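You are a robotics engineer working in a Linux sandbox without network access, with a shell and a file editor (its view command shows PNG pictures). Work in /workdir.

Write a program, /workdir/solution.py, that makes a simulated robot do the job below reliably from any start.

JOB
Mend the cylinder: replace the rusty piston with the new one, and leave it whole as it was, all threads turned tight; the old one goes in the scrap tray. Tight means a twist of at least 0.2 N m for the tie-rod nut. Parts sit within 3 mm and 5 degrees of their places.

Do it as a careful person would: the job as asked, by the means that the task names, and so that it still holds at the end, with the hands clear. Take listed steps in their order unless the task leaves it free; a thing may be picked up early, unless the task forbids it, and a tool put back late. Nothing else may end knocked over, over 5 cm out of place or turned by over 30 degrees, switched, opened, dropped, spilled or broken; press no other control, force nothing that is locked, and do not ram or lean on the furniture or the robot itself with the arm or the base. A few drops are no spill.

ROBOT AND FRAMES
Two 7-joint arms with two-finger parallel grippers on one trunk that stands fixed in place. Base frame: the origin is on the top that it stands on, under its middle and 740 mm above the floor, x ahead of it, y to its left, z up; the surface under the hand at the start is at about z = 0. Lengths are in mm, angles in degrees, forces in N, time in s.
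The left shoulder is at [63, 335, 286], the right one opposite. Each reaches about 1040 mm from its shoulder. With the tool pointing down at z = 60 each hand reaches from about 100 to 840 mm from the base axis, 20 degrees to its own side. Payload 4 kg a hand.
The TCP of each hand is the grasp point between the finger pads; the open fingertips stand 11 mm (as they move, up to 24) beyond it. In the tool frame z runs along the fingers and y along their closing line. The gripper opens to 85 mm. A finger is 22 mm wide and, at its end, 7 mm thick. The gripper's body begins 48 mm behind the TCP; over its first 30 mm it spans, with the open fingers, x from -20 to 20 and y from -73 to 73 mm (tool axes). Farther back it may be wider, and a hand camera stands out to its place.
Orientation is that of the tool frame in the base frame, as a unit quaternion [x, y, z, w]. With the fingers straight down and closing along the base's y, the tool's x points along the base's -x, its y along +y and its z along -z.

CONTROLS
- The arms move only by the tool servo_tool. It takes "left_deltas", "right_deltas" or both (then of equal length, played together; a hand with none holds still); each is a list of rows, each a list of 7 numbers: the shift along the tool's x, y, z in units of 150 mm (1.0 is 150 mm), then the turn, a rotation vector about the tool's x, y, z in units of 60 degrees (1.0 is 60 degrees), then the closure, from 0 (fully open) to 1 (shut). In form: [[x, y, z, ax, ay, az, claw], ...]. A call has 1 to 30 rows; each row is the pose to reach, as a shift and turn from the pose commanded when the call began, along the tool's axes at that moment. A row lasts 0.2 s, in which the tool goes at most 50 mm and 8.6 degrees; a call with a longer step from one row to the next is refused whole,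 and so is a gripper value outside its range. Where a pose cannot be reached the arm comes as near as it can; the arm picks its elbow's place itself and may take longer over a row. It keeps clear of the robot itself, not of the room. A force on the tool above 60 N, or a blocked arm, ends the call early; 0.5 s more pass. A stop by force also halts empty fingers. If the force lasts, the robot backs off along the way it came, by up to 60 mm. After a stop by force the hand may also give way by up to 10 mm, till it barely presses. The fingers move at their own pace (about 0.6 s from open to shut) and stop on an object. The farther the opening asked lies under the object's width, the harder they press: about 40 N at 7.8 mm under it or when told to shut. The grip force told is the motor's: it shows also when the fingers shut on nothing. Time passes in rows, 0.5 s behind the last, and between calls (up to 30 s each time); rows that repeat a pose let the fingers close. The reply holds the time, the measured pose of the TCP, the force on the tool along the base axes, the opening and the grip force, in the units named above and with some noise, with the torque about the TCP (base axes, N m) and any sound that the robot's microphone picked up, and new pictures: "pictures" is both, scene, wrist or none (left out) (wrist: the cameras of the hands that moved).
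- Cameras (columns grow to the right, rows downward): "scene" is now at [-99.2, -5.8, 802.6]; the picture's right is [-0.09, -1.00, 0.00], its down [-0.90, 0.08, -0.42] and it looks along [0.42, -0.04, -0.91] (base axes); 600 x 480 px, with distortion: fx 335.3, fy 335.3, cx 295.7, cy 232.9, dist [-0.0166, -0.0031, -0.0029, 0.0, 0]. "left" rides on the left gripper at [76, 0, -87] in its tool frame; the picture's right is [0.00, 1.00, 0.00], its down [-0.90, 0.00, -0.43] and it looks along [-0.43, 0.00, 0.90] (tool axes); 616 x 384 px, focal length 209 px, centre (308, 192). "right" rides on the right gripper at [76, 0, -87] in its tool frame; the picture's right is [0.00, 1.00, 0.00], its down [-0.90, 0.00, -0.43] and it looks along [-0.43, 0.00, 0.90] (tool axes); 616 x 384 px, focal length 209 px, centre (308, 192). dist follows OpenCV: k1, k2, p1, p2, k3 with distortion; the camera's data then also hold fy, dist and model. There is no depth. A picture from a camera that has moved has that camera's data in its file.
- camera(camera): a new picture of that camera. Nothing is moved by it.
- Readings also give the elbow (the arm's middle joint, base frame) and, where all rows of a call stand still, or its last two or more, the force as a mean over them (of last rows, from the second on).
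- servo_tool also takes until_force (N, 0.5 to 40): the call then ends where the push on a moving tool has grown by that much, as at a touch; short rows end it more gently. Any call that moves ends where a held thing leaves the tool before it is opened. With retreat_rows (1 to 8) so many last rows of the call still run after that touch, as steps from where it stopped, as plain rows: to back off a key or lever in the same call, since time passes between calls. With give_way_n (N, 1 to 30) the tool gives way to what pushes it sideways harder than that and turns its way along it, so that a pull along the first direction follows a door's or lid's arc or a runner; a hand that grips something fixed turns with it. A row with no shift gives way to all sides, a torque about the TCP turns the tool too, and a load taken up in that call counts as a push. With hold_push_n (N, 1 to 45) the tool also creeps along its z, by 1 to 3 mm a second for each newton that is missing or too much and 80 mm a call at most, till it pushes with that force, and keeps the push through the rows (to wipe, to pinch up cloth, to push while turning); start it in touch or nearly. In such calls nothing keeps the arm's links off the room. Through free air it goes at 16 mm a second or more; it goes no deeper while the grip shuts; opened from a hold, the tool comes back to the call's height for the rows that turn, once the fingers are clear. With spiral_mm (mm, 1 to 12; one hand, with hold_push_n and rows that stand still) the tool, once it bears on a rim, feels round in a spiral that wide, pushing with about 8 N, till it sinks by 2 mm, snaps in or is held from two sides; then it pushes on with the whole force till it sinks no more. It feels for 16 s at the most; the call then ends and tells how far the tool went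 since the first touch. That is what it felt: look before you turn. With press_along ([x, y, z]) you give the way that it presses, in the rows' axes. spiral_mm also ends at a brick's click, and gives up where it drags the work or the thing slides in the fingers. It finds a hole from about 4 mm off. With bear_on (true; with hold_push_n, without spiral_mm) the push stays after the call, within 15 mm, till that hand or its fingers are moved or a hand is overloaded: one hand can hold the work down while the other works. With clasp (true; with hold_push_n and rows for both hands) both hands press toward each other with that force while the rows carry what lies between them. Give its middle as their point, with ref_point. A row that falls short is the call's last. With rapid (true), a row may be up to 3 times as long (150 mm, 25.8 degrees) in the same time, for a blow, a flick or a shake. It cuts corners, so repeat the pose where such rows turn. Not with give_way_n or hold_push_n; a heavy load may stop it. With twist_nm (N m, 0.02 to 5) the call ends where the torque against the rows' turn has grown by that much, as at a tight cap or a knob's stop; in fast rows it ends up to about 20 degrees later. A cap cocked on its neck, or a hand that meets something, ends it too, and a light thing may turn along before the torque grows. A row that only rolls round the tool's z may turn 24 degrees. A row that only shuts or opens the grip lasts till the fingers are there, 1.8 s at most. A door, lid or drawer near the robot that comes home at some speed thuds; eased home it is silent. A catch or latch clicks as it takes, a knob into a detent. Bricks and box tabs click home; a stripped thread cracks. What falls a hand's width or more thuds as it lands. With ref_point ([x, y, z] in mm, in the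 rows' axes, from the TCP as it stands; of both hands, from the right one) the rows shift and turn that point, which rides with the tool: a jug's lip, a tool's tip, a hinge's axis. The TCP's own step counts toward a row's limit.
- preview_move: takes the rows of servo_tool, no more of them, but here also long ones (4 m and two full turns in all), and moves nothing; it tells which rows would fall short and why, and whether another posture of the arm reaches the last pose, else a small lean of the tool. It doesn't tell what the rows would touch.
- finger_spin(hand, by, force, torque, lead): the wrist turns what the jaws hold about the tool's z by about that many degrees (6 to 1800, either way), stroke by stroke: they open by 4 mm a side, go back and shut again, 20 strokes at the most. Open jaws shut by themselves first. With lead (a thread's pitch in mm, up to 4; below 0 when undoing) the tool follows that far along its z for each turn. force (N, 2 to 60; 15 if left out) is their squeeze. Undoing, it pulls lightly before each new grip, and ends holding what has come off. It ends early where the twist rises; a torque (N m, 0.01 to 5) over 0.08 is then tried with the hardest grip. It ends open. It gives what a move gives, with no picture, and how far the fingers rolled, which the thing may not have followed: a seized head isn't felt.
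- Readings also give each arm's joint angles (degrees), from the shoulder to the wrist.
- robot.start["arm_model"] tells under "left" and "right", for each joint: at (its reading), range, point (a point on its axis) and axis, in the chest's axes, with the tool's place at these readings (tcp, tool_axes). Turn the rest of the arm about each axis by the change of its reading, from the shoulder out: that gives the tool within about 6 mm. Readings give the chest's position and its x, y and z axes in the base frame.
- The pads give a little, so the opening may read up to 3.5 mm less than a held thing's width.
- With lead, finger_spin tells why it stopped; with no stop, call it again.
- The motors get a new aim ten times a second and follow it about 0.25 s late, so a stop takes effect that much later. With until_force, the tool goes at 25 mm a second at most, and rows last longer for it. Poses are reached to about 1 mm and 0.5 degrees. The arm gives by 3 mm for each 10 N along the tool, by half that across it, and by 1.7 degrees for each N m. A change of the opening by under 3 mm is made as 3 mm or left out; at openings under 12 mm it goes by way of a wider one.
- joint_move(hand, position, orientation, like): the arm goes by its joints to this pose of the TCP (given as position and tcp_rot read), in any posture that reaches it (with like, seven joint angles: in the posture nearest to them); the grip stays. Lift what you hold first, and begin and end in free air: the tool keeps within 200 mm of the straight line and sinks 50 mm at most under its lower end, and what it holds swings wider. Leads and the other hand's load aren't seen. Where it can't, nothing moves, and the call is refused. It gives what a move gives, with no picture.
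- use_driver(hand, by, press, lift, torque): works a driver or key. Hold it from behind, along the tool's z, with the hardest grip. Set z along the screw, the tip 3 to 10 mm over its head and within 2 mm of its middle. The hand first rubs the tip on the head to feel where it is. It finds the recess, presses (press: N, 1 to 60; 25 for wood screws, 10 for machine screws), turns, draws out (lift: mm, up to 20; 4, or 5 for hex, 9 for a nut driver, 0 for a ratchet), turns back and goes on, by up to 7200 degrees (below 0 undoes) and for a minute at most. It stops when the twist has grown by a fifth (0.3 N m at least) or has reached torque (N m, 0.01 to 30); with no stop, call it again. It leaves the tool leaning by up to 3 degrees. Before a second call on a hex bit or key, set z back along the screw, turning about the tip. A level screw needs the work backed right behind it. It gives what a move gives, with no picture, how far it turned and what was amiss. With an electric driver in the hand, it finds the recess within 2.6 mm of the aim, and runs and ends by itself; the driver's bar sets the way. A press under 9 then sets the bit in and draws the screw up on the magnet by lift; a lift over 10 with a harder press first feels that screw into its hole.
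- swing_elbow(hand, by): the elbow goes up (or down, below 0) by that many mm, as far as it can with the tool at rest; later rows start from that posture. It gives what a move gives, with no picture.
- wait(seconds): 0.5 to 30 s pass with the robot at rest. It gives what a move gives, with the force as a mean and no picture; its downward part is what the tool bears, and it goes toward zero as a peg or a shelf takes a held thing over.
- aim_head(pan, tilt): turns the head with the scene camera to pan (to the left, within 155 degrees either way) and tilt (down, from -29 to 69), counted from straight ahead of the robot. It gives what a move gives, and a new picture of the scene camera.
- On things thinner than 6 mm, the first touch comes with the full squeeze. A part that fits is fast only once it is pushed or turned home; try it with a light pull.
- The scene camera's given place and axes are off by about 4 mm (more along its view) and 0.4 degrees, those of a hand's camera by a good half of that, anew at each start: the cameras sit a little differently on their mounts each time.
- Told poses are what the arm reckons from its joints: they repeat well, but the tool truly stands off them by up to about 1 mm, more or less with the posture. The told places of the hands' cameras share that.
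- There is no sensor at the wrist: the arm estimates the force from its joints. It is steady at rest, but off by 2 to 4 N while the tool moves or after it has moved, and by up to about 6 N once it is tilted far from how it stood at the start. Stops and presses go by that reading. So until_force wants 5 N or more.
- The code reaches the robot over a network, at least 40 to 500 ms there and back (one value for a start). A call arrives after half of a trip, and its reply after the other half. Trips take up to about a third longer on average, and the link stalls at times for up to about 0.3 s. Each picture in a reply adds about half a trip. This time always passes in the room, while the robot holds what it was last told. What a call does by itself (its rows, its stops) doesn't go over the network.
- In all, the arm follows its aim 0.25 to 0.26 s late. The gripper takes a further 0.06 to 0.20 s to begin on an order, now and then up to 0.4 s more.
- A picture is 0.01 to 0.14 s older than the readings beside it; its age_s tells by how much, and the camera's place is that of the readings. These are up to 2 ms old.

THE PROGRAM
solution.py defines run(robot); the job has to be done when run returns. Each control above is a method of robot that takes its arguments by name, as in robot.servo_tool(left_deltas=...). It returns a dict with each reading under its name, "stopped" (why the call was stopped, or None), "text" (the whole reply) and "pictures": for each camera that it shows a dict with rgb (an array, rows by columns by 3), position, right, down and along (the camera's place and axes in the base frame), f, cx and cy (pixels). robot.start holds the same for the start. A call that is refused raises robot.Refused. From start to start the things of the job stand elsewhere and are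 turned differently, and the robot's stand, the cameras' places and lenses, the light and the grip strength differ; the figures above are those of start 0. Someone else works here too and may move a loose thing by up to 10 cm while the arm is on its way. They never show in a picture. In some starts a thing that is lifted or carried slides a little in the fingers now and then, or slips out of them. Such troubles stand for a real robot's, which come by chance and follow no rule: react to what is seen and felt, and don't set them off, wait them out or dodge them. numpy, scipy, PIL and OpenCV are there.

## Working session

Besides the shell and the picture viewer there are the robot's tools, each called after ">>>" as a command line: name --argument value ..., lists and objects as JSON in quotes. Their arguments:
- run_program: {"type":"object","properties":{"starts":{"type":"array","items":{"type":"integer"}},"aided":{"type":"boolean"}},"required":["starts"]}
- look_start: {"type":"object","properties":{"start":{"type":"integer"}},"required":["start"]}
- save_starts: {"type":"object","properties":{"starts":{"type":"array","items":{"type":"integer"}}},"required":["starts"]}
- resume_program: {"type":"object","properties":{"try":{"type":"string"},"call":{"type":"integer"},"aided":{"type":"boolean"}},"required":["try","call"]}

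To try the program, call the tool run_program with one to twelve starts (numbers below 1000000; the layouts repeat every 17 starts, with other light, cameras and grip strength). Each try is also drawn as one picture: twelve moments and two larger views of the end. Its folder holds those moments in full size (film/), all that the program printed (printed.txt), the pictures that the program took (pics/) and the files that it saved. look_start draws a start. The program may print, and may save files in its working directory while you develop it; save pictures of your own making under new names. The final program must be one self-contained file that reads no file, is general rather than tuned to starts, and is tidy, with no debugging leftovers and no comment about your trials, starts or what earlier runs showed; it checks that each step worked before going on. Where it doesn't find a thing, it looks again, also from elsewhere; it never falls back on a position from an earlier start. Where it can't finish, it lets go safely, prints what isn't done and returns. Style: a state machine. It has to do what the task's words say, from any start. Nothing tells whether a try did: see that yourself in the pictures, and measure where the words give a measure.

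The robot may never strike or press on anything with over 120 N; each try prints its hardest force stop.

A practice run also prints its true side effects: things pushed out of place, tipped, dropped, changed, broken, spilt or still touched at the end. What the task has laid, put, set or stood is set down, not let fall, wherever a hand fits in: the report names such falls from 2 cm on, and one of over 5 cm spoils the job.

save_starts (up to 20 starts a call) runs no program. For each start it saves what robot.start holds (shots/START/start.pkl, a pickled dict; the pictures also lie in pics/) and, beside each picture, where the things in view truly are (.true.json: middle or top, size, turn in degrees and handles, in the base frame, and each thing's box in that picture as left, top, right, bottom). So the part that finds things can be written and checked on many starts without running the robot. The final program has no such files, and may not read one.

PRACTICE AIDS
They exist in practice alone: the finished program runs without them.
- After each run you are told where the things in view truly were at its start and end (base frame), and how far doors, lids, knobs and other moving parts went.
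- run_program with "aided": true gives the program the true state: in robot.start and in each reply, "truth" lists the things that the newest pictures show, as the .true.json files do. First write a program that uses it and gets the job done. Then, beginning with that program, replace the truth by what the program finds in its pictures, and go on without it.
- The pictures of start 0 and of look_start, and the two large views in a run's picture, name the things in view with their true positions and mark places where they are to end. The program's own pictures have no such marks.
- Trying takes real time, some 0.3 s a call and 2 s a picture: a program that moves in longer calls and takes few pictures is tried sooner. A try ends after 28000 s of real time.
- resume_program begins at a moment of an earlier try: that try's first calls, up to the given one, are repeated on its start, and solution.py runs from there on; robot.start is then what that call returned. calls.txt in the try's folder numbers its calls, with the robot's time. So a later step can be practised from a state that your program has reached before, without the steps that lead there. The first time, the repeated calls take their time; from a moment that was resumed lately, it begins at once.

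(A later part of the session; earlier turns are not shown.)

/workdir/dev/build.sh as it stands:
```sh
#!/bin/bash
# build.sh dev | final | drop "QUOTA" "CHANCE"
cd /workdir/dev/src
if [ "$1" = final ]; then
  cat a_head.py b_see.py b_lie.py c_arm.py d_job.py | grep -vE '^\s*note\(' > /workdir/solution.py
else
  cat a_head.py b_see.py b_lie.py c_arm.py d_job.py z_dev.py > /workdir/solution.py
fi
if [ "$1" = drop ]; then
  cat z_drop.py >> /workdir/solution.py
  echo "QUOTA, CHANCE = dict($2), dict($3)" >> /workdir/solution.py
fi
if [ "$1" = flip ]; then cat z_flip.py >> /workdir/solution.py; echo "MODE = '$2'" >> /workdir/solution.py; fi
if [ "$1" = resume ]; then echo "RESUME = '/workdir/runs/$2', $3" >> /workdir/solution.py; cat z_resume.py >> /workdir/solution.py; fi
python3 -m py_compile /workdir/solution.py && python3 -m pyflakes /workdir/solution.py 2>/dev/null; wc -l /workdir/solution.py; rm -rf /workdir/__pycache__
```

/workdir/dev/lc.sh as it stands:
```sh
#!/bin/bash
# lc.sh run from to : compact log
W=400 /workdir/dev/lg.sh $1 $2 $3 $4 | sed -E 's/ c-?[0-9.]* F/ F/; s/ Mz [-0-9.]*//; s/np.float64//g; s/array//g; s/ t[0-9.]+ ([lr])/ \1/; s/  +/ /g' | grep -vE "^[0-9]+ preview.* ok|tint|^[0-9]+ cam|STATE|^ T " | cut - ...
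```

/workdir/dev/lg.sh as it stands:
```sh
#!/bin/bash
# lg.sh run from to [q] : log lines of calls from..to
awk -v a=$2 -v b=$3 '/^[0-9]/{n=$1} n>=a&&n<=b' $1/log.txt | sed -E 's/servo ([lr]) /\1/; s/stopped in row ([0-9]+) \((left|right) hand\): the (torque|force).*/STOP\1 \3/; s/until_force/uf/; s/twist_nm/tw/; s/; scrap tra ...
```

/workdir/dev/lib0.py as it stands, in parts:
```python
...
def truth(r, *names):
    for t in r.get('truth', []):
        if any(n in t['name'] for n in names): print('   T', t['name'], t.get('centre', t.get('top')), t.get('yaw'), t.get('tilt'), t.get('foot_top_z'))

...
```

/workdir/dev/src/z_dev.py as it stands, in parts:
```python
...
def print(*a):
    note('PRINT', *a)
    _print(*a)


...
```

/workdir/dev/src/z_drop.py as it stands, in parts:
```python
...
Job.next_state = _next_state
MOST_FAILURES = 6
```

```bash
cd /workdir && dev/lc.sh runs/042_start319 147 400 | cut -c1-170; cat runs/042_start319/log.txt | grep -i "fall short\|out of reach" | grep -v preview | cut -c1-500
```

```text
149 l n=22 o=66 p 336.6 114.9 136 h-38.1 t12 F 1.6 -3.6 -0.4 w 66 0.1 
152 l n=21 o=85 p 277.7 540.7 388.3 h0.2 t-0 F 1 -2.1 0.3 w 85.2 0 
153 t313.5 joint l p 277.7 540.6 388.4 h0.3 t0.1 F 0.9 -2.2 0.4 w 85.2 0 
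155 r n=30 o=66 p 330.3 105.2 203.2 h-41.9 t16.3 F 1.2 0.6 0.3 w 66.4 0 
156 r n=3 o=66 p 335.8 114.5 135.4 h-41.9 t22.1 F -0.4 0.7 0 w 66.4 0 
# examine [335.78 114.72] 2 []
# astray 0.81 [346.15 86.37 0. ] ((2.85378441506347), 69.85171065966533)
159 r n=30 o=85 p 354.4 -492.7 377.7 h-5.8 t3.1 F 0.5 0.4 -1.4 w 85.2 0.1 
160 r n=4 o=85 p 281 -539.5 390.3 h0.1 t-0.3 F 1.2 -0.1 -0.1 w 85.2 0.1 
161 t334.7 joint r p 281.4 -539.6 390.5 h0.1 t-0.3 F 1.5 -0.1 -0.3 w 85.2 0.1 
# righting 180 76 [346.15 86.37 25. 99.85 -32. 0. ] [299.88 199.12 21. 51.38 44. 0. ]
184 l n=28 o=42 p 343.9 85.9 52.3 h99.6 t-32.1 F 0.5 -2.4 -1.5 w 42.4 0.1 
185 l n=1 o=42 p 346.3 87.3 53.4 h100.1 t-32 F 0.6 -2.4 -2.5 w 42.4 0 
186 l n=1 o=42 p 346.9 86.2 53.7 h100.2 t-32 F 2.1 -1.7 -2.8 w 42.4 0 
187 l n=1 o=42 p 346.9 86.2 52.7 h99.5 t-32 F 1.1 -2.4 -1.2 w 42.4 0.1 
188 l n=1 o=42 p 345.9 86 53.9 h99.7 t-32 F 1.5 -1.6 -1.7 w 42.4 0.1 
189 luf=9 n=6 o=42 p 346.1 86.5 25.2 h99.5 t-32 F 0.4 -2.8 1.2 w 42.4 0.1 
190 l n=2 o=0 p 345.9 86 27.9 h99.5 t-32.1 F -0.7 -2.1 5.7 w 15.2 50.9 
191 luf=20 n=3 o=0 p 345.6 86.2 36.3 h99.7 t-32 F 1.1 -1.9 -2.2 w 15.2 51.1 
192 l n=7 o=0 p 346.6 86.6 169.7 h99.6 t-31.9 F 0.2 -2.4 -2.5 w 15.2 51 
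193 l n=12 o=0 p 299 198.8 168.6 h51.6 t44 F 0.1 -3.6 1.1 w 15.2 50.5 
194 l n=6 o=0 p 299 198.9 65.7 h51.6 t44 F -1.4 -3.9 0.7 w 15.2 50.6 
195 luf=9 n=7 o=0 p 298.8 199.1 34.6 h51.6 t44 F -0.4 -3.4 2.8 w 15.2 51 
196 luf=7 n=18 o=0 p 299 198.1 19.9 h51.6 t44 F 1 -2.9 0.4 w 14.8 51.1 STOP11 force
197 l n=2 o=35 p 298.9 198.2 19.8 h51.6 t44 F 0.7 -2.8 0.1 w 34.8 0.1 
198 l n=2 o=35 p 298.6 199.5 53.2 h51.7 t44 F 0.9 -2 0.3 w 34.8 0 
199 preview l n=16 o=66 SHORT left hand would fall short: row 5, 6, 7, 8, 9 (row 5: joint 4 at its end (1 is at the shoulder); short by 1 mm and 6 deg
201 l n=27 o=66 p 298.6 196.8 135.4 h-88.9 t-0.1 F 0.6 -1.7 3 w 66 0 
204 l n=12 o=66 p 298.8 198.8 134.5 h-29 t-0.1 F 1 -1.9 1.9 w 66 0.1 
207 l n=14 o=66 p 299.5 197.8 134.6 h31 t0.1 F 1.1 -2.7 0.4 w 66 0.1 
# examine [298.87 198.2 ] 3 []
# astray 0.43 [307.93 207.65 0. ] ((89.9685213144504), 57.0956114686251)
# righting 89.97 0 [ 312.28 214.36 17. -122.9 0. 0. ] [263.88 211.12 21. 49.75 0. 0. ]
228 l n=29 o=42 p 311.5 215.7 53.5 h-122.8 t-0.1 F 2 -2.4 1.9 w 42 0.1 
229 l n=1 o=42 p 312.6 214.4 53.5 h-122.6 t-0.1 F 1.3 -1.7 1.5 w 42 0 
230 luf=9 n=8 o=42 p 311.8 214.5 17.4 h-122.6 t-0.1 F 1 -0.8 3 w 42 0.1 
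231 l n=2 o=0 p 312.3 214.4 17.7 h-122.7 t-0.3 F 1.3 -1.3 2.4 w 24.8 50.7 
232 luf=20 n=4 o=0 p 312 214.7 36.3 h-122.7 t-0.4 F -0.6 -1.9 -1.3 w 24.8 51 
233 l n=7 o=0 p 311.3 213.9 169.8 h-122.8 t-0.3 F -0.2 -3 -1.9 w 24.8 50 
234 l n=24 o=0 p 264.8 212.5 168.5 h49.5 t-0.2 F 1.2 -2.2 0 w 24.8 51.4 
235 l n=6 o=0 p 264.3 211.4 65.4 h49.4 t-0.2 F 0.9 -4 0.5 w 24.8 50.6 
236 luf=9 n=7 o=0 p 264.3 211.6 34.3 h49.4 t-0.2 F 0.8 -0.9 1.5 w 24.4 51 
237 luf=7 n=18 o=0 p 264.5 211.6 17.6 h49.4 t-0.2 F -0.1 -2.4 3.8 w 24.4 51 STOP10 force
238 l n=2 o=35 p 264.5 211.6 17.6 h49.4 t-0.2 F 0 -2.4 3.4 w 35.6 0.1 
239 l n=2 o=35 p 264.3 212 53.2 h49.4 t-0.1 F 0.8 -1.9 0.3 w 35.6 0.1 
241 l n=30 o=66 p 264.7 210.7 169.8 h-129.7 t-0.2 F 1.1 -1.8 -1.3 w 66.4 0.1 
242 l n=1 o=66 p 264.5 210.5 135 h-129.6 t-0.1 F 0.1 -2.4 -0.3 w 66.4 0 
245 l n=18 o=66 p 264.5 212.1 134.9 h-30.3 t-0.1 F 1.8 -2.5 1.7 w 66.4 0.1 
248 l n=19 o=66 p 264.1 211.2 134.6 h69.9 t-0.1 F 0.3 -1.9 0.6 w 66.4 0.1 
# examine [264.49 211.57] 3 []
# astray 0.45 [269.61 215.9 0.99] ((84.92886249409278), -130.05294400048328)
252 preview l n=23 o=45 SHORT left hand would fall short: row 9, 10, 11, 12, 13, 14, 15, 16, 17, 18, 19, 20, 21, 22, 23 (row 9: joint 4 at its end (1 
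253 preview l n=23 o=45 SHORT left hand would fall short: row 8, 9, 10, 11, 12, 13, 14, 15, 16, 17, 18, 19, 20, 21, 22, 23 (row 8: joint 4 at its end 
254 preview l n=16 o=25 SHORT left hand would fall short: row 14 (row 14: joint 4 at its end (1 is at the shoulder); short by 3 mm and 7 degrees; anot
# righting 84.93 84.93 [ 264.48 209.8 17.99 -130.05 -32. 0. ] [335.88 247.12 21. 63.28 52.93 0. ]
255 l n=30 o=42 p 265.2 209.9 170.5 h-130.1 t-32.2 F 0.5 -1.7 1.1 w 42.4 0.1 
256 l n=5 o=42 p 265 210.6 54.3 h-130 t-32.4 F 1.2 -5.5 1.9 w 42.4 0.1 
257 l n=1 o=42 p 265 209.8 54.5 h-130.1 t-32.2 F 0.2 -4.8 1.2 w 42.4 0.1 
258 luf=9 n=8 o=42 p 264.5 210.5 18.2 h-130.1 t-32.2 F 1.2 -3 2.8 w 42.4 0 
259 l n=2 o=0 p 265.2 209.9 18.5 h-129.9 t-32.3 F 0.8 -2.4 2.5 w 24.4 51 
260 luf=20 n=4 o=0 p 265.8 210 37.4 h-129.9 t-32.3 F -0.7 -2.6 -2.4 w 24.4 50.6 
261 l n=7 o=0 p 265.1 209.7 169.4 h-129.9 t-32.3 F 0.1 -1.6 -1.8 w 24.4 50.9 
262 l n=29 o=0 p 312.6 231.6 168.9 h-2.6 t23.8 F 0.8 -2.8 0.1 w 24.4 51.4 left hand out of reach, approached as far as the arm can: row 20 (row 20: jo
# PRINT retrieve: the arm falls short
263 l n=1 o=0 p 312.6 231.6 169 h-2.5 t23.8 F 0.8 -2.8 0.1 w 24.4 50.6 
265 l n=11 o=0 p 335.2 114.3 168.4 h-78 t23.9 F 1.3 -2.2 -2.7 w 24.4 51 
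266 l n=6 o=0 p 336.3 114.8 65.5 h-77.8 t24 F 0.2 -1.5 -1.9 w 24.4 51.3 
267 luf=9 n=7 o=0 p 336 114.4 35.1 h-77.8 t23.9 F 0.5 -2 -0.4 w 24.4 51.2 
268 luf=7 n=18 o=0 p 335.1 114.4 26.4 h-77.9 t23.9 F -0.2 -2.5 0 w 24.4 50.6 STOP7 force
269 l n=2 o=35 p 335.1 114.3 26.4 h-77.9 t23.9 F 1.4 -2.8 -1.4 w 35.6 0 
270 l n=2 o=35 p 335 114.4 52.9 h-77.8 t23.9 F -0.8 -3.2 -3 w 35.6 0 
271 l n=2 o=45 p 334.9 114.3 52.7 h-77.8 t24 F -0.9 -3.1 -3 w 44.4 0 
272 l n=6 o=45 p 334.8 115.5 169.9 h-77.8 t23.9 F 0.7 -2.6 -1.5 w 44.4 0 
274 l n=8 o=66 p 335.7 113 134.2 h-38.3 t11.8 F 1.5 -2 1.1 w 66.4 0 
277 l n=21 o=85 p 279.4 541.2 390 h0.1 t-0 F 1 -2.4 -0.6 w 85.2 0 
278 t500.3 joint l p 279.1 541.5 390.4 h-0 t-0 F 0.2 -2.8 -1 w 85.2 0 
280 r n=30 o=66 p 334.6 113.9 169.9 h-41.9 t22.1 F 0.2 0.7 0.1 w 66 0 
281 r n=2 o=66 p 334.3 114.3 134.9 h-41.8 t22 F 1 0 -0.8 w 66.4 0.1 
# examine [335.07 114.25] 2 []
# astray 0.7 [342.01 99.02 2.23] ((91.3881908766221), -69.35345626980514)
284 r n=30 o=85 p 354.8 -492.8 379 h-5.7 t3.2 F 0.3 -0.6 -0.3 w 85.2 0 
285 r n=4 o=85 p 282 -539.4 392.3 h0.1 t-0.1 F -0.1 0.3 0.6 w 85.2 0.1 
286 t521.4 joint r p 282.3 -539.1 392.4 h0.1 t-0.2 F -0.1 0.4 -0.1 w 85.2 0 
# righting 91.39 0 [344.83 91.54 19.23 110.65 -12. 0. ] [299.88 199.12 21. 51.38 -12. 0. ]
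306 l n=26 o=42 p 346.9 93 54.1 h110.9 t-11.8 F -0.6 -2.4 -0.5 w 41.6 0.1 
307 l n=1 o=42 p 344.1 90.7 55.3 h110.3 t-12.1 F 1.1 -2.5 -0.6 w 41.6 0.1 
308 l n=1 o=42 p 344 90.6 54.9 h110.4 t-12.1 F 1.1 -2.3 -0.5 w 41.6 0.1 
309 l n=1 o=42 p 344.9 91.5 56 h110.8 t-12 F -0.3 -3 -1 w 41.6 0 
310 luf=9 n=8 o=42 p 344.5 91.5 19.1 h110.8 t-11.9 F 2 -3.1 -0.4 w 41.6 0 
311 l n=2 o=0 p 344.6 91.5 19 h110.8 t-11.9 F 1.9 -3 -0.5 w 24.4 50.8 
312 luf=20 n=4 o=0 p 344.5 91.6 38.4 h110.8 t-11.9 F 0.5 -3 -2.7 w 24.4 51 
313 l n=7 o=0 p 345.1 91.3 169.2 h110.8 t-11.9 F -0.1 -2.5 -2.7 w 24.4 51.2 
314 l n=8 o=0 p 299.1 199.3 169.1 h51.5 t-12 F 0.6 -2.6 0 w 24.4 51.2 
315 l n=6 o=0 p 299.8 199.3 65.8 h51.4 t-11.9 F 0.4 -2.2 -0.8 w 24.4 50.6 
316 luf=9 n=7 o=0 p 299.2 199 34.3 h51.4 t-11.9 F 0.5 -2.1 0.3 w 24.4 50.7 
317 luf=7 n=18 o=0 p 299.3 198.7 18.9 h51.4 t-11.9 F 1 -1.5 0.3 w 24.4 50.7 STOP11 force
318 l n=2 o=35 p 299.3 198.7 18.8 h51.4 t-11.9 F 1.1 -1.3 -0.3 w 35.6 0.2 
319 l n=2 o=35 p 298.9 198.9 53.4 h51.3 t-11.9 F 0.9 -2.1 -0.4 w 35.6 0 
321 l n=15 o=66 p 299.6 199.4 134.5 h1.1 t11.9 F -0.1 -1.6 1.3 w 66.4 0 
324 l n=15 o=66 p 299.9 198.9 135.6 h71.4 t0.1 F 0.2 -3 0.1 w 66.4 0.1 
327 l n=30 o=66 p 286.7 149.4 169.6 h-138.4 t0 F -0.3 -1.5 1.3 w 66.4 0 
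328 l n=2 o=66 p 286.6 149.4 169.6 h-138.3 t0.1 F -0.4 -1.4 1.3 w 66.4 0 
# examine [299.34 198.71] 3 []
# astray 0.46 [303.95 204.18 1.26] ((79.69367900741517), -128.42169274787068)
# righting 79.69 79.69 [ 299.06 198.01 18.26 -128.42 -22. 0. ] [ -36.12 175.12 21. -201.82 57.69 0. ]
335 l n=9 o=42 p 298.3 198.2 54.1 h-128.7 t-21.9 F -0.8 -2.4 1.8 w 42.4 0.1 
336 l n=1 o=42 p 299.5 198.2 54.1 h-128.7 t-21.9 F -0.9 -1.8 1.6 w 42.4 0.1 
337 luf=9 n=8 o=42 p 299.5 198 18.4 h-128.7 t-21.9 F -0.5 -1.7 3.1 w 42.4 0.1 
338 l n=2 o=0 p 299.5 197.8 18.5 h-128.2 t-21.9 F 0.4 -1.5 2.8 w 24.4 50.5 
339 luf=20 n=4 o=0 p 300.1 198.2 37.8 h-128.2 t-21.9 F 0.4 -3.7 -0.8 w 24.4 51 
340 l n=7 o=0 p 299 197.9 169 h-128.3 t-22.2 F 1.4 -3.3 -1.5 w 24.4 51 
341 l n=15 o=0 p -36.1 176.5 169.1 h158 t57.6 F 1.1 -2.9 0.7 w 24.4 50.8 
342 l n=6 o=0 p -35.7 176.2 65.7 h158 t57.4 F -0.5 -0.1 1.7 w 24.4 50.9 
343 luf=9 n=7 o=0 p -35.9 175.4 34.4 h158 t57.4 F -1.2 -1 -0.5 w 24.4 51 
344 luf=7 n=18 o=0 p -36 175.8 25.7 h158 t57.5 F -0.9 -0.4 2 w 24.4 50.6 STOP7 force
345 l n=2 o=35 p -36 175.8 25.7 h158 t57.5 F -0.9 -0.5 1.5 w 35.6 0.1 
346 l n=2 o=35 p -35.4 175.9 52.7 h158 t57.3 F -0.7 0.8 -0.4 w 35.6 0 
348 l n=13 o=66 p -35.9 175.4 135.7 h138.4 t22.4 F 0.3 -1.5 -0.7 w 66.4 0 
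351 l n=7 o=66 p -6.6 134.9 169.4 h150.8 t11.9 F -1.2 -1.5 2 w 66.4 0.1 
354 l n=29 o=66 p -7.2 135.4 170.4 h-8.8 t12.2 F 0.3 -1.5 -1.1 w 66.4 0.1 
# examine [-35.97 175.8 ] 3 [(([-37.29, 175.18]), 0, 0, <Place.BENCH: 2>), (([-37.34, 175.58]), 0, 0, <Place.BENCH: 2>), (([-37.6, 176. ]), 0, 0, <Pla
357 l n=29 o=85 p 280.9 539.8 390.2 h0 t-0.1 F 1.5 -0.7 -0.1 w 85.2 0.1 
358 t617.9 joint l p 281.1 539.1 389.9 h-0 t-0.1 F 1.7 -0.7 -0.1 w 85.2 0.1 
# PRINT The cylinder is mended.
262 t469.7 servo l  n=29 o=0 p 312.6 231.6 168.9 h-2.6 t23.8 c-0.0 F 0.8 -2.8 0.1 Mz 0.15 w 24.4 51.4 q -74 11 -116 145 53 31 -82  left hand out of reach, approached as far as the arm can: row 20 (row 20: joint 4 at its end (1 is at the shoulder); short by 2.0 mm and 6.0 degrees)
```

```bash
cd /workdir && python3 - <<'E'
import json
for r in ('041_start319','042_start319'):
    prev=None
    for l in open(f'runs/{r}/truth.jsonl'):
        d=json.loads(l)
        for t in d.get('truth',[]):
            if 'tray' in t['name']:
                p=(t.get('top') or t.get('centre'),t.get('yaw'))
                if p!=prev: print(r,d['n'],p)
                prev=p
E
dev/lc.sh runs/041_start319 60 147 | cut -c1-130 | head -70
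```

```text
041_start319 7 ([163.0, 67.0, 4.0], -99.0)
041_start319 13 ([163.0, 67.0, 15.0], -99.0)
041_start319 17 ([163.0, 67.0, 4.0], -99.0)
041_start319 17 ([163.0, 67.0, 15.0], -99.0)
041_start319 20 ([163.0, 67.0, 4.0], -99.0)
041_start319 20 ([163.0, 67.0, 15.0], -99.0)
041_start319 23 ([163.0, 67.0, 4.0], -99.0)
041_start319 23 ([163.0, 67.0, 15.0], -99.0)
041_start319 26 ([163.0, 67.0, 4.0], -99.0)
041_start319 26 ([163.0, 67.0, 15.0], -99.0)
041_start319 29 ([163.0, 67.0, 4.0], -99.0)
041_start319 29 ([163.0, 67.0, 15.0], -99.0)
041_start319 76 ([160.0, 68.0, 4.0], -98.0)
041_start319 76 ([160.0, 68.0, 15.0], -98.0)
041_start319 79 ([160.0, 68.0, 4.0], -98.0)
041_start319 79 ([160.0, 68.0, 15.0], -98.0)
041_start319 82 ([160.0, 68.0, 4.0], -98.0)
041_start319 82 ([160.0, 68.0, 15.0], -98.0)
041_start319 86 ([160.0, 68.0, 4.0], -98.0)
041_start319 86 ([160.0, 68.0, 15.0], -98.0)
041_start319 89 ([160.0, 68.0, 4.0], -98.0)
041_start319 89 ([160.0, 68.0, 15.0], -98.0)
041_start319 92 ([160.0, 68.0, 4.0], -98.0)
041_start319 92 ([160.0, 68.0, 15.0], -98.0)
041_start319 108 ([160.0, 68.0, 4.0], -98.0)
041_start319 108 ([160.0, 68.0, 15.0], -98.0)
041_start319 111 ([160.0, 68.0, 4.0], -98.0)
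041_start319 111 ([160.0, 68.0, 15.0], -98.0)
041_start319 114 ([160.0, 68.0, 4.0], -98.0)
041_start319 114 ([160.0, 68.0, 15.0], -98.0)
041_start319 150 ([160.0, 68.0, 4.0], -98.0)
041_start319 150 ([160.0, 68.0, 15.0], -98.0)
041_start319 157 ([160.0, 68.0, 4.0], -98.0)
041_start319 157 ([160.0, 68.0, 15.0], -98.0)
041_start319 182 ([159.0, 69.0, 4.0], -98.0)
041_start319 182 ([159.0, 69.0, 15.0], -98.0)
041_start319 185 ([159.0, 69.0, 4.0], -98.0)
041_start319 185 ([159.0, 69.0, 15.0], -98.0)
041_start319 188 ([159.0, 69.0, 4.0], -98.0)
041_start319 188 ([159.0, 69.0, 15.0], -98.0)
041_start319 216 ([159.0, 69.0, 4.0], -98.0)
041_start319 216 ([159.0, 69.0, 15.0], -98.0)
041_start319 223 ([159.0, 69.0, 4.0], -98.0)
041_start319 223 ([159.0, 69.0, 15.0], -98.0)
041_start319 245 ([159.0, 69.0, 4.0], -98.0)
041_start319 245 ([159.0, 69.0, 15.0], -98.0)
041_start319 252 ([159.0, 69.0, 4.0], -98.0)
041_start319 252 ([159.0, 69.0, 15.0], -98.0)
041_start319 255 ([159.0, 69.0, 4.0], -98.0)
041_start319 255 ([159.0, 69.0, 15.0], -98.0)
041_start319 319 ([159.0, 69.0, 4.0], -98.0)
041_start319 319 ([159.0, 69.0, 15.0], -98.0)
041_start319 322 ([159.0, 69.0, 4.0], -98.0)
041_start319 322 ([159.0, 69.0, 15.0], -98.0)
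041_start319 325 ([159.0, 69.0, 4.0], -98.0)
041_start319 325 ([159.0, 69.0, 15.0], -98.0)
041_start319 328 ([159.0, 69.0, 4.0], -98.0)
041_start319 328 ([159.0, 69.0, 15.0], -98.0)
041_start319 331 ([159.0, 69.0, 4.0], -98.0)
041_start319 331 ([159.0, 69.0, 15.0], -98.0)
041_start319 334 ([159.0, 69.0, 4.0], -98.0)
041_start319 334 ([159.0, 69.0, 15.0], -98.0)
042_start319 150 ([160.0, 68.0, 4.0], -98.0)
042_start319 150 ([160.0, 68.0, 15.0], -98.0)
042_start319 157 ([160.0, 68.0, 4.0], -98.0)
042_start319 157 ([160.0, 68.0, 15.0], -98.0)
042_start319 202 ([160.0, 68.0, 4.0], -98.0)
042_start319 202 ([160.0, 68.0, 15.0], -98.0)
042_start319 205 ([160.0, 68.0, 4.0], -98.0)
042_start319 205 ([160.0, 68.0, 15.0], -98.0)
042_start319 208 ([160.0, 68.0, 4.0], -98.0)
042_start319 208 ([160.0, 68.0, 15.0], -98.0)
042_start319 243 ([160.0, 68.0, 4.0], -98.0)
042_start319 243 ([160.0, 68.0, 15.0], -98.0)
042_start319 246 ([160.0, 68.0, 4.0], -98.0)
042_start319 246 ([160.0, 68.0, 15.0], -98.0)
042_start319 249 ([160.0, 68.0, 4.0], -98.0)
042_start319 249 ([160.0, 68.0, 15.0], -98.0)
042_start319 275 ([160.0, 68.0, 4.0], -98.0)
042_start319 275 ([160.0, 68.0, 15.0], -98.0)
042_start319 282 ([160.0, 68.0, 4.0], -98.0)
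042_start319 282 ([160.0, 68.0, 15.0], -98.0)
042_start319 322 ([160.0, 68.0, 4.0], -98.0)
042_start319 322 ([160.0, 68.0, 15.0], -98.0)
042_start319 325 ([160.0, 68.0, 4.0], -98.0)
042_start319 325 ([160.0, 68.0, 15.0], -98.0)
042_start319 329 ([160.0, 68.0, 4.0], -98.0)
042_start319 329 ([160.0, 68.0, 15.0], -98.0)
042_start319 349 ([160.0, 68.0, 4.0], -98.0)
042_start319 349 ([160.0, 68.0, 15.0], -98.0)
042_start319 352 ([160.0, 68.0, 4.0], -98.0)
042_start319 352 ([160.0, 68.0, 15.0], -98.0)
042_start319 355 ([160.0, 68.0, 4.0], -98.0)
042_start319 355 ([160.0, 68.0, 15.0], -98.0)
60 l n=18 o=15 p 234.7 -129.9 121.3 h40.9 t-0.3 F -0.7 -1.6 -1.2 w 24.8 44.5 
61 l n=20 o=34 p 234.9 -129.9 121.5 h-179.2 t-0.1 F -0.5 -4.7 -2.1 w 33.5 0.1 
62 l n=2 o=15 p 235 -129.9 121.5 h-179.2 t-0.1 F -0.1 -3.9 -1.7 w 24.8 44.1 
63 l n=18 o=15 p 234.9 -129.9 122.2 h40.7 t-0.1 F 0.8 -2.5 1.4 w 24.4 44.3 
64 luf=7 n=6 o=15 p 234.9 -129.9 122.2 h40.7 t-0.1 F 0.5 -2.3 1.1 w 24.4 44.2 STOP4 force
65 l n=20 o=34 p 235.3 -129.7 122 h-179.3 t-0.3 F 0.4 -1.8 2 w 34.4 0.2 
66 l n=2 o=15 p 235.3 -129.8 122 h-179.2 t-0.3 F 0.5 -2.5 2.4 w 25.2 43.1 
67 l n=18 o=15 p 235.1 -129.8 122.7 h41 t0.1 F -0.3 -2.3 0.3 w 25.2 42.8 
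68 luf=7 n=6 o=15 p 235.6 -130.1 131.4 h40.9 t0.2 F -1.2 -1.2 -2.7 w 25.2 43.1 
69 luf=20 n=2 o=15 p 235.4 -129.6 137.9 h40.9 t0.2 F -0.5 -3.1 -3.4 w 25.2 42.8 
70 l n=2 o=15 p 235.7 -130.3 169 h40.9 t0.2 F 1 -1 -2.6 w 25.2 43.4 
# DROP nut
71 l n=22 o=15 p 327 96.9 169.4 h-76.1 t-0 F 1.8 -2.1 0.2 w 14.8 0 heard: thud
# PRINT remove_nut: the part has slipped out of the fingers
72 l n=2 o=24 p 326.9 96.8 169.4 h-76.1 t-0 F 1.6 -2.2 0 w 24 0.1 
73 l n=1 o=24 p 327.2 96.9 170.5 h-76.1 t-0 F 2.4 -1.6 -0.8 w 24 0.1 
75 l n=11 o=66 p 326.6 97.1 135.2 h-140.7 t0 F -0.9 0 -0.1 w 66.4 0 
78 l n=22 o=66 p 327.4 97.3 135 h-11.1 t-0.2 F -0.4 -0.4 0.5 w 66.4 0.1 
81 l n=14 o=66 p 326.8 97 134.6 h59 t0 F 1.1 -0.9 1.2 w 66.4 0 
# examine [327. 96.9] 3 [(([311.24, 143.68]), 0, 0, <Place.BENCH: 2>)]
# astray 0.48 [294.43 154.76 0. ] ((91.54703932318999), -33.83189436302432)
84 l n=30 o=66 p 295 154.4 170.7 h-137.1 t0 F 0.7 -2.6 -0.2 w 66.4 0.1 
85 l n=2 o=66 p 294.3 155 135.6 h-136.8 t0.1 F 1.1 -2.5 -0.2 w 66.4 0 
88 l n=18 o=66 p 294.8 154 134.9 h-37.1 t11.9 F 2.1 -2.8 0.7 w 66.4 0 
91 l n=19 o=66 p 294.5 155.3 134.4 h63.2 t0.1 F 0.6 -2.3 0.2 w 66.4 0 
# examine [294.43 154.76] 3 []
# astray 0.51 [293.53 154.47 0. ] ((92.36422826380377), -32.88310259233153)
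# righting 92.36 0 [300.25 150.14 17. -32.88 0. 0. ] [323.88 175.12 21. 89.59 0. 0. ]
95 l n=21 o=42 p 300.6 150.3 53.4 h-32.6 t0.1 F 0.4 -3.1 -0.1 w 42.4 0.1 
96 luf=9 n=8 o=42 p 301 149.7 17.7 h-32.6 t0.3 F 1.5 -2.1 1.4 w 42.4 0 
97 l n=2 o=0 p 301 149.6 17.7 h-32.6 t0.3 F 1.3 -2.3 1.7 w 24.4 50.8 
98 luf=20 n=4 o=0 p 300.5 149.6 37 h-32.6 t0.3 F 1.4 -3.3 -1.8 w 24.4 51.2 
99 l n=7 o=0 p 300.2 150 169.8 h-32.6 t0.3 F 0.7 -0.4 -1.6 w 24.4 50.6 
# DROP nut
100 l n=10 o=0 p 306.3 155.5 169.7 h-3.9 t0.2 F -0.5 -3.5 1.1 w 0 40.4 heard: thud
# PRINT retrieve: the part has slipped out of the fingers
101 l n=2 o=9 p 306.3 155.5 169.7 h-3.9 t0.2 F -0.5 -3.6 1.1 w 10 0 
102 l n=1 o=9 p 306.3 155.6 169.7 h-3.9 t0.2 F -0.5 -3.7 1.1 w 10 0 
104 l n=18 o=85 p 279.6 539.5 390.9 h-0.1 t-0 F 0.9 -3.9 0.2 w 85.2 0.1 
105 t232 joint l p 279.5 539.2 390.7 h-0.1 t-0 F 1.8 -2.9 -1 w 85.2 0.1 
107 l n=26 o=66 p 306.4 154.9 135.8 h-135.3 t0.2 F 0.8 -2.4 1.7 w 66 0 
110 l n=18 o=66 p 306.3 155.8 135.2 h-35.2 t12.1 F -0.1 -2.6 0 w 66 0 
113 l n=18 o=66 p 305.2 155.7 134.6 h64.7 t-0.1 F -0.2 -1.3 2.4 w 66 0.1 
# examine [306.25 155.47] 3 []
# astray 0.76 [312.98 141.81 1.64] ((179.33514512906768), 111.1656190235381)
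116 preview l n=23 o=45 SHORT left hand would fall short: row 9, 10, 11, 12, 13, 14, 15, 16, 17, 18, 19, 20, 21, 22, 23 (row 9: jo
117 preview l n=23 o=45 SHORT left hand would fall short: row 9, 10, 11, 12, 13, 14, 15, 16, 17, 18, 19, 20, 21, 22, 23 (row 9: jo
119 preview l n=23 o=45 SHORT left hand would fall short: row 9, 10, 11, 12, 13, 14, 15, 16, 17, 18, 19, 20, 21, 22, 23 (row 9: jo
120 preview l n=23 o=45 SHORT left hand would fall short: row 9, 10, 11, 12, 13, 14, 15, 16, 17, 18, 19, 20, 21, 22, 23 (row 9: jo
122 preview l n=23 o=45 SHORT left hand would fall short: row 9, 10, 11, 12, 13, 14, 15, 16, 17, 18, 19, 20, 21, 22, 23 (row 9: jo
123 preview l n=23 o=45 SHORT left hand would fall short: row 9, 10, 11, 12, 13, 14, 15, 16, 17, 18, 19, 20, 21, 22, 23 (row 9: jo
# righting 180 76 [ 312.98 141.81 26.64 -158.83 -22. 0. ] [335.88 259.12 21. 65.59 54. 0. ]
126 l n=30 o=42 p 313.1 143.1 170.8 h-136.5 t-19.9 F -0.4 -4.1 0.2 w 42 0 
127 l n=8 o=42 p 313.7 141.4 54.7 h-158.9 t-22 F -0.4 -3.4 0.8 w 42 0 
128 l n=1 o=42 p 313.9 141.4 54.9 h-158.9 t-22 F -0.4 -3.3 0.7 w 42 0.1 
129 l n=1 o=42 p 312.9 141.5 55.1 h-158.8 t-22.1 F 0.1 -2.2 1.5 w 42 0.2 
130 luf=9 n=6 o=42 p 313.5 142.4 26.9 h-158.8 t-22.1 F 0.2 -4.1 0.5 w 42 0 
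131 l n=2 o=0 p 313.2 141.4 26.8 h-158.9 t-22.2 F -0.1 -2.9 0.5 w 14.8 51 
132 luf=20 n=3 o=0 p 313.3 141.9 37.7 h-158.9 t-22.1 F 1.1 -1.3 -2.1 w 14.8 50.1 
133 l n=7 o=0 p 312.8 141.4 169.4 h-158.8 t-22.1 F 2.3 -3.3 -0.2 w 14.8 50.8 
134 l n=30 o=0 p 333.8 215.4 168.3 h-18.9 t25.3 F 0.3 -2.9 -1.8 w 14.8 51.1 left hand out of reach, approached as far as the arm c
# PRINT retrieve: the arm falls short
135 l n=1 o=0 p 334 215.2 169.1 h-19 t25.3 F 0 -2.8 -2.7 w 14.8 50.9 
137 l n=8 o=0 p 336.4 115.5 169.1 h-77.7 t25 F 0.4 -2.7 -1.8 w 14.8 50.8 
138 l n=6 o=0 p 335.6 114.9 66.1 h-77.7 t25.1 F 0.2 -0.8 -2.7 w 14.8 51.5 
139 luf=9 n=7 o=0 p 336.2 114.6 35.1 h-77.7 t25.1 F -0.2 -2.5 0.4 w 14.8 50.9 
140 luf=7 n=18 o=0 p 335.8 114.7 27.8 h-77.7 t25.1 F -2.3 -2.8 0.4 w 14.8 51.1 STOP7 force
141 l n=2 o=35 p 335.8 114.7 27.8 h-77.7 t25.1 F -2 -2.9 -0.1 w 34.8 0 
142 l n=2 o=35 p 336.4 114.3 53.6 h-77.7 t25.1 F 0.9 -2.5 -2.3 w 34.8 0.1 
143 l n=2 o=44 p 336.3 114.4 53.6 h-77.7 t25.1 F 1 -2.3 -2.4 w 44 0 
```

```bash
cd /workdir && sed -i 's/^MOST_FAILURES = 6$//' dev/src/z_drop.py && dev/build.sh drop "nut=1, piston=1, head=1" "nut=.5, piston=.6, head=.6"
```

```text
1948 /workdir/solution.py
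```

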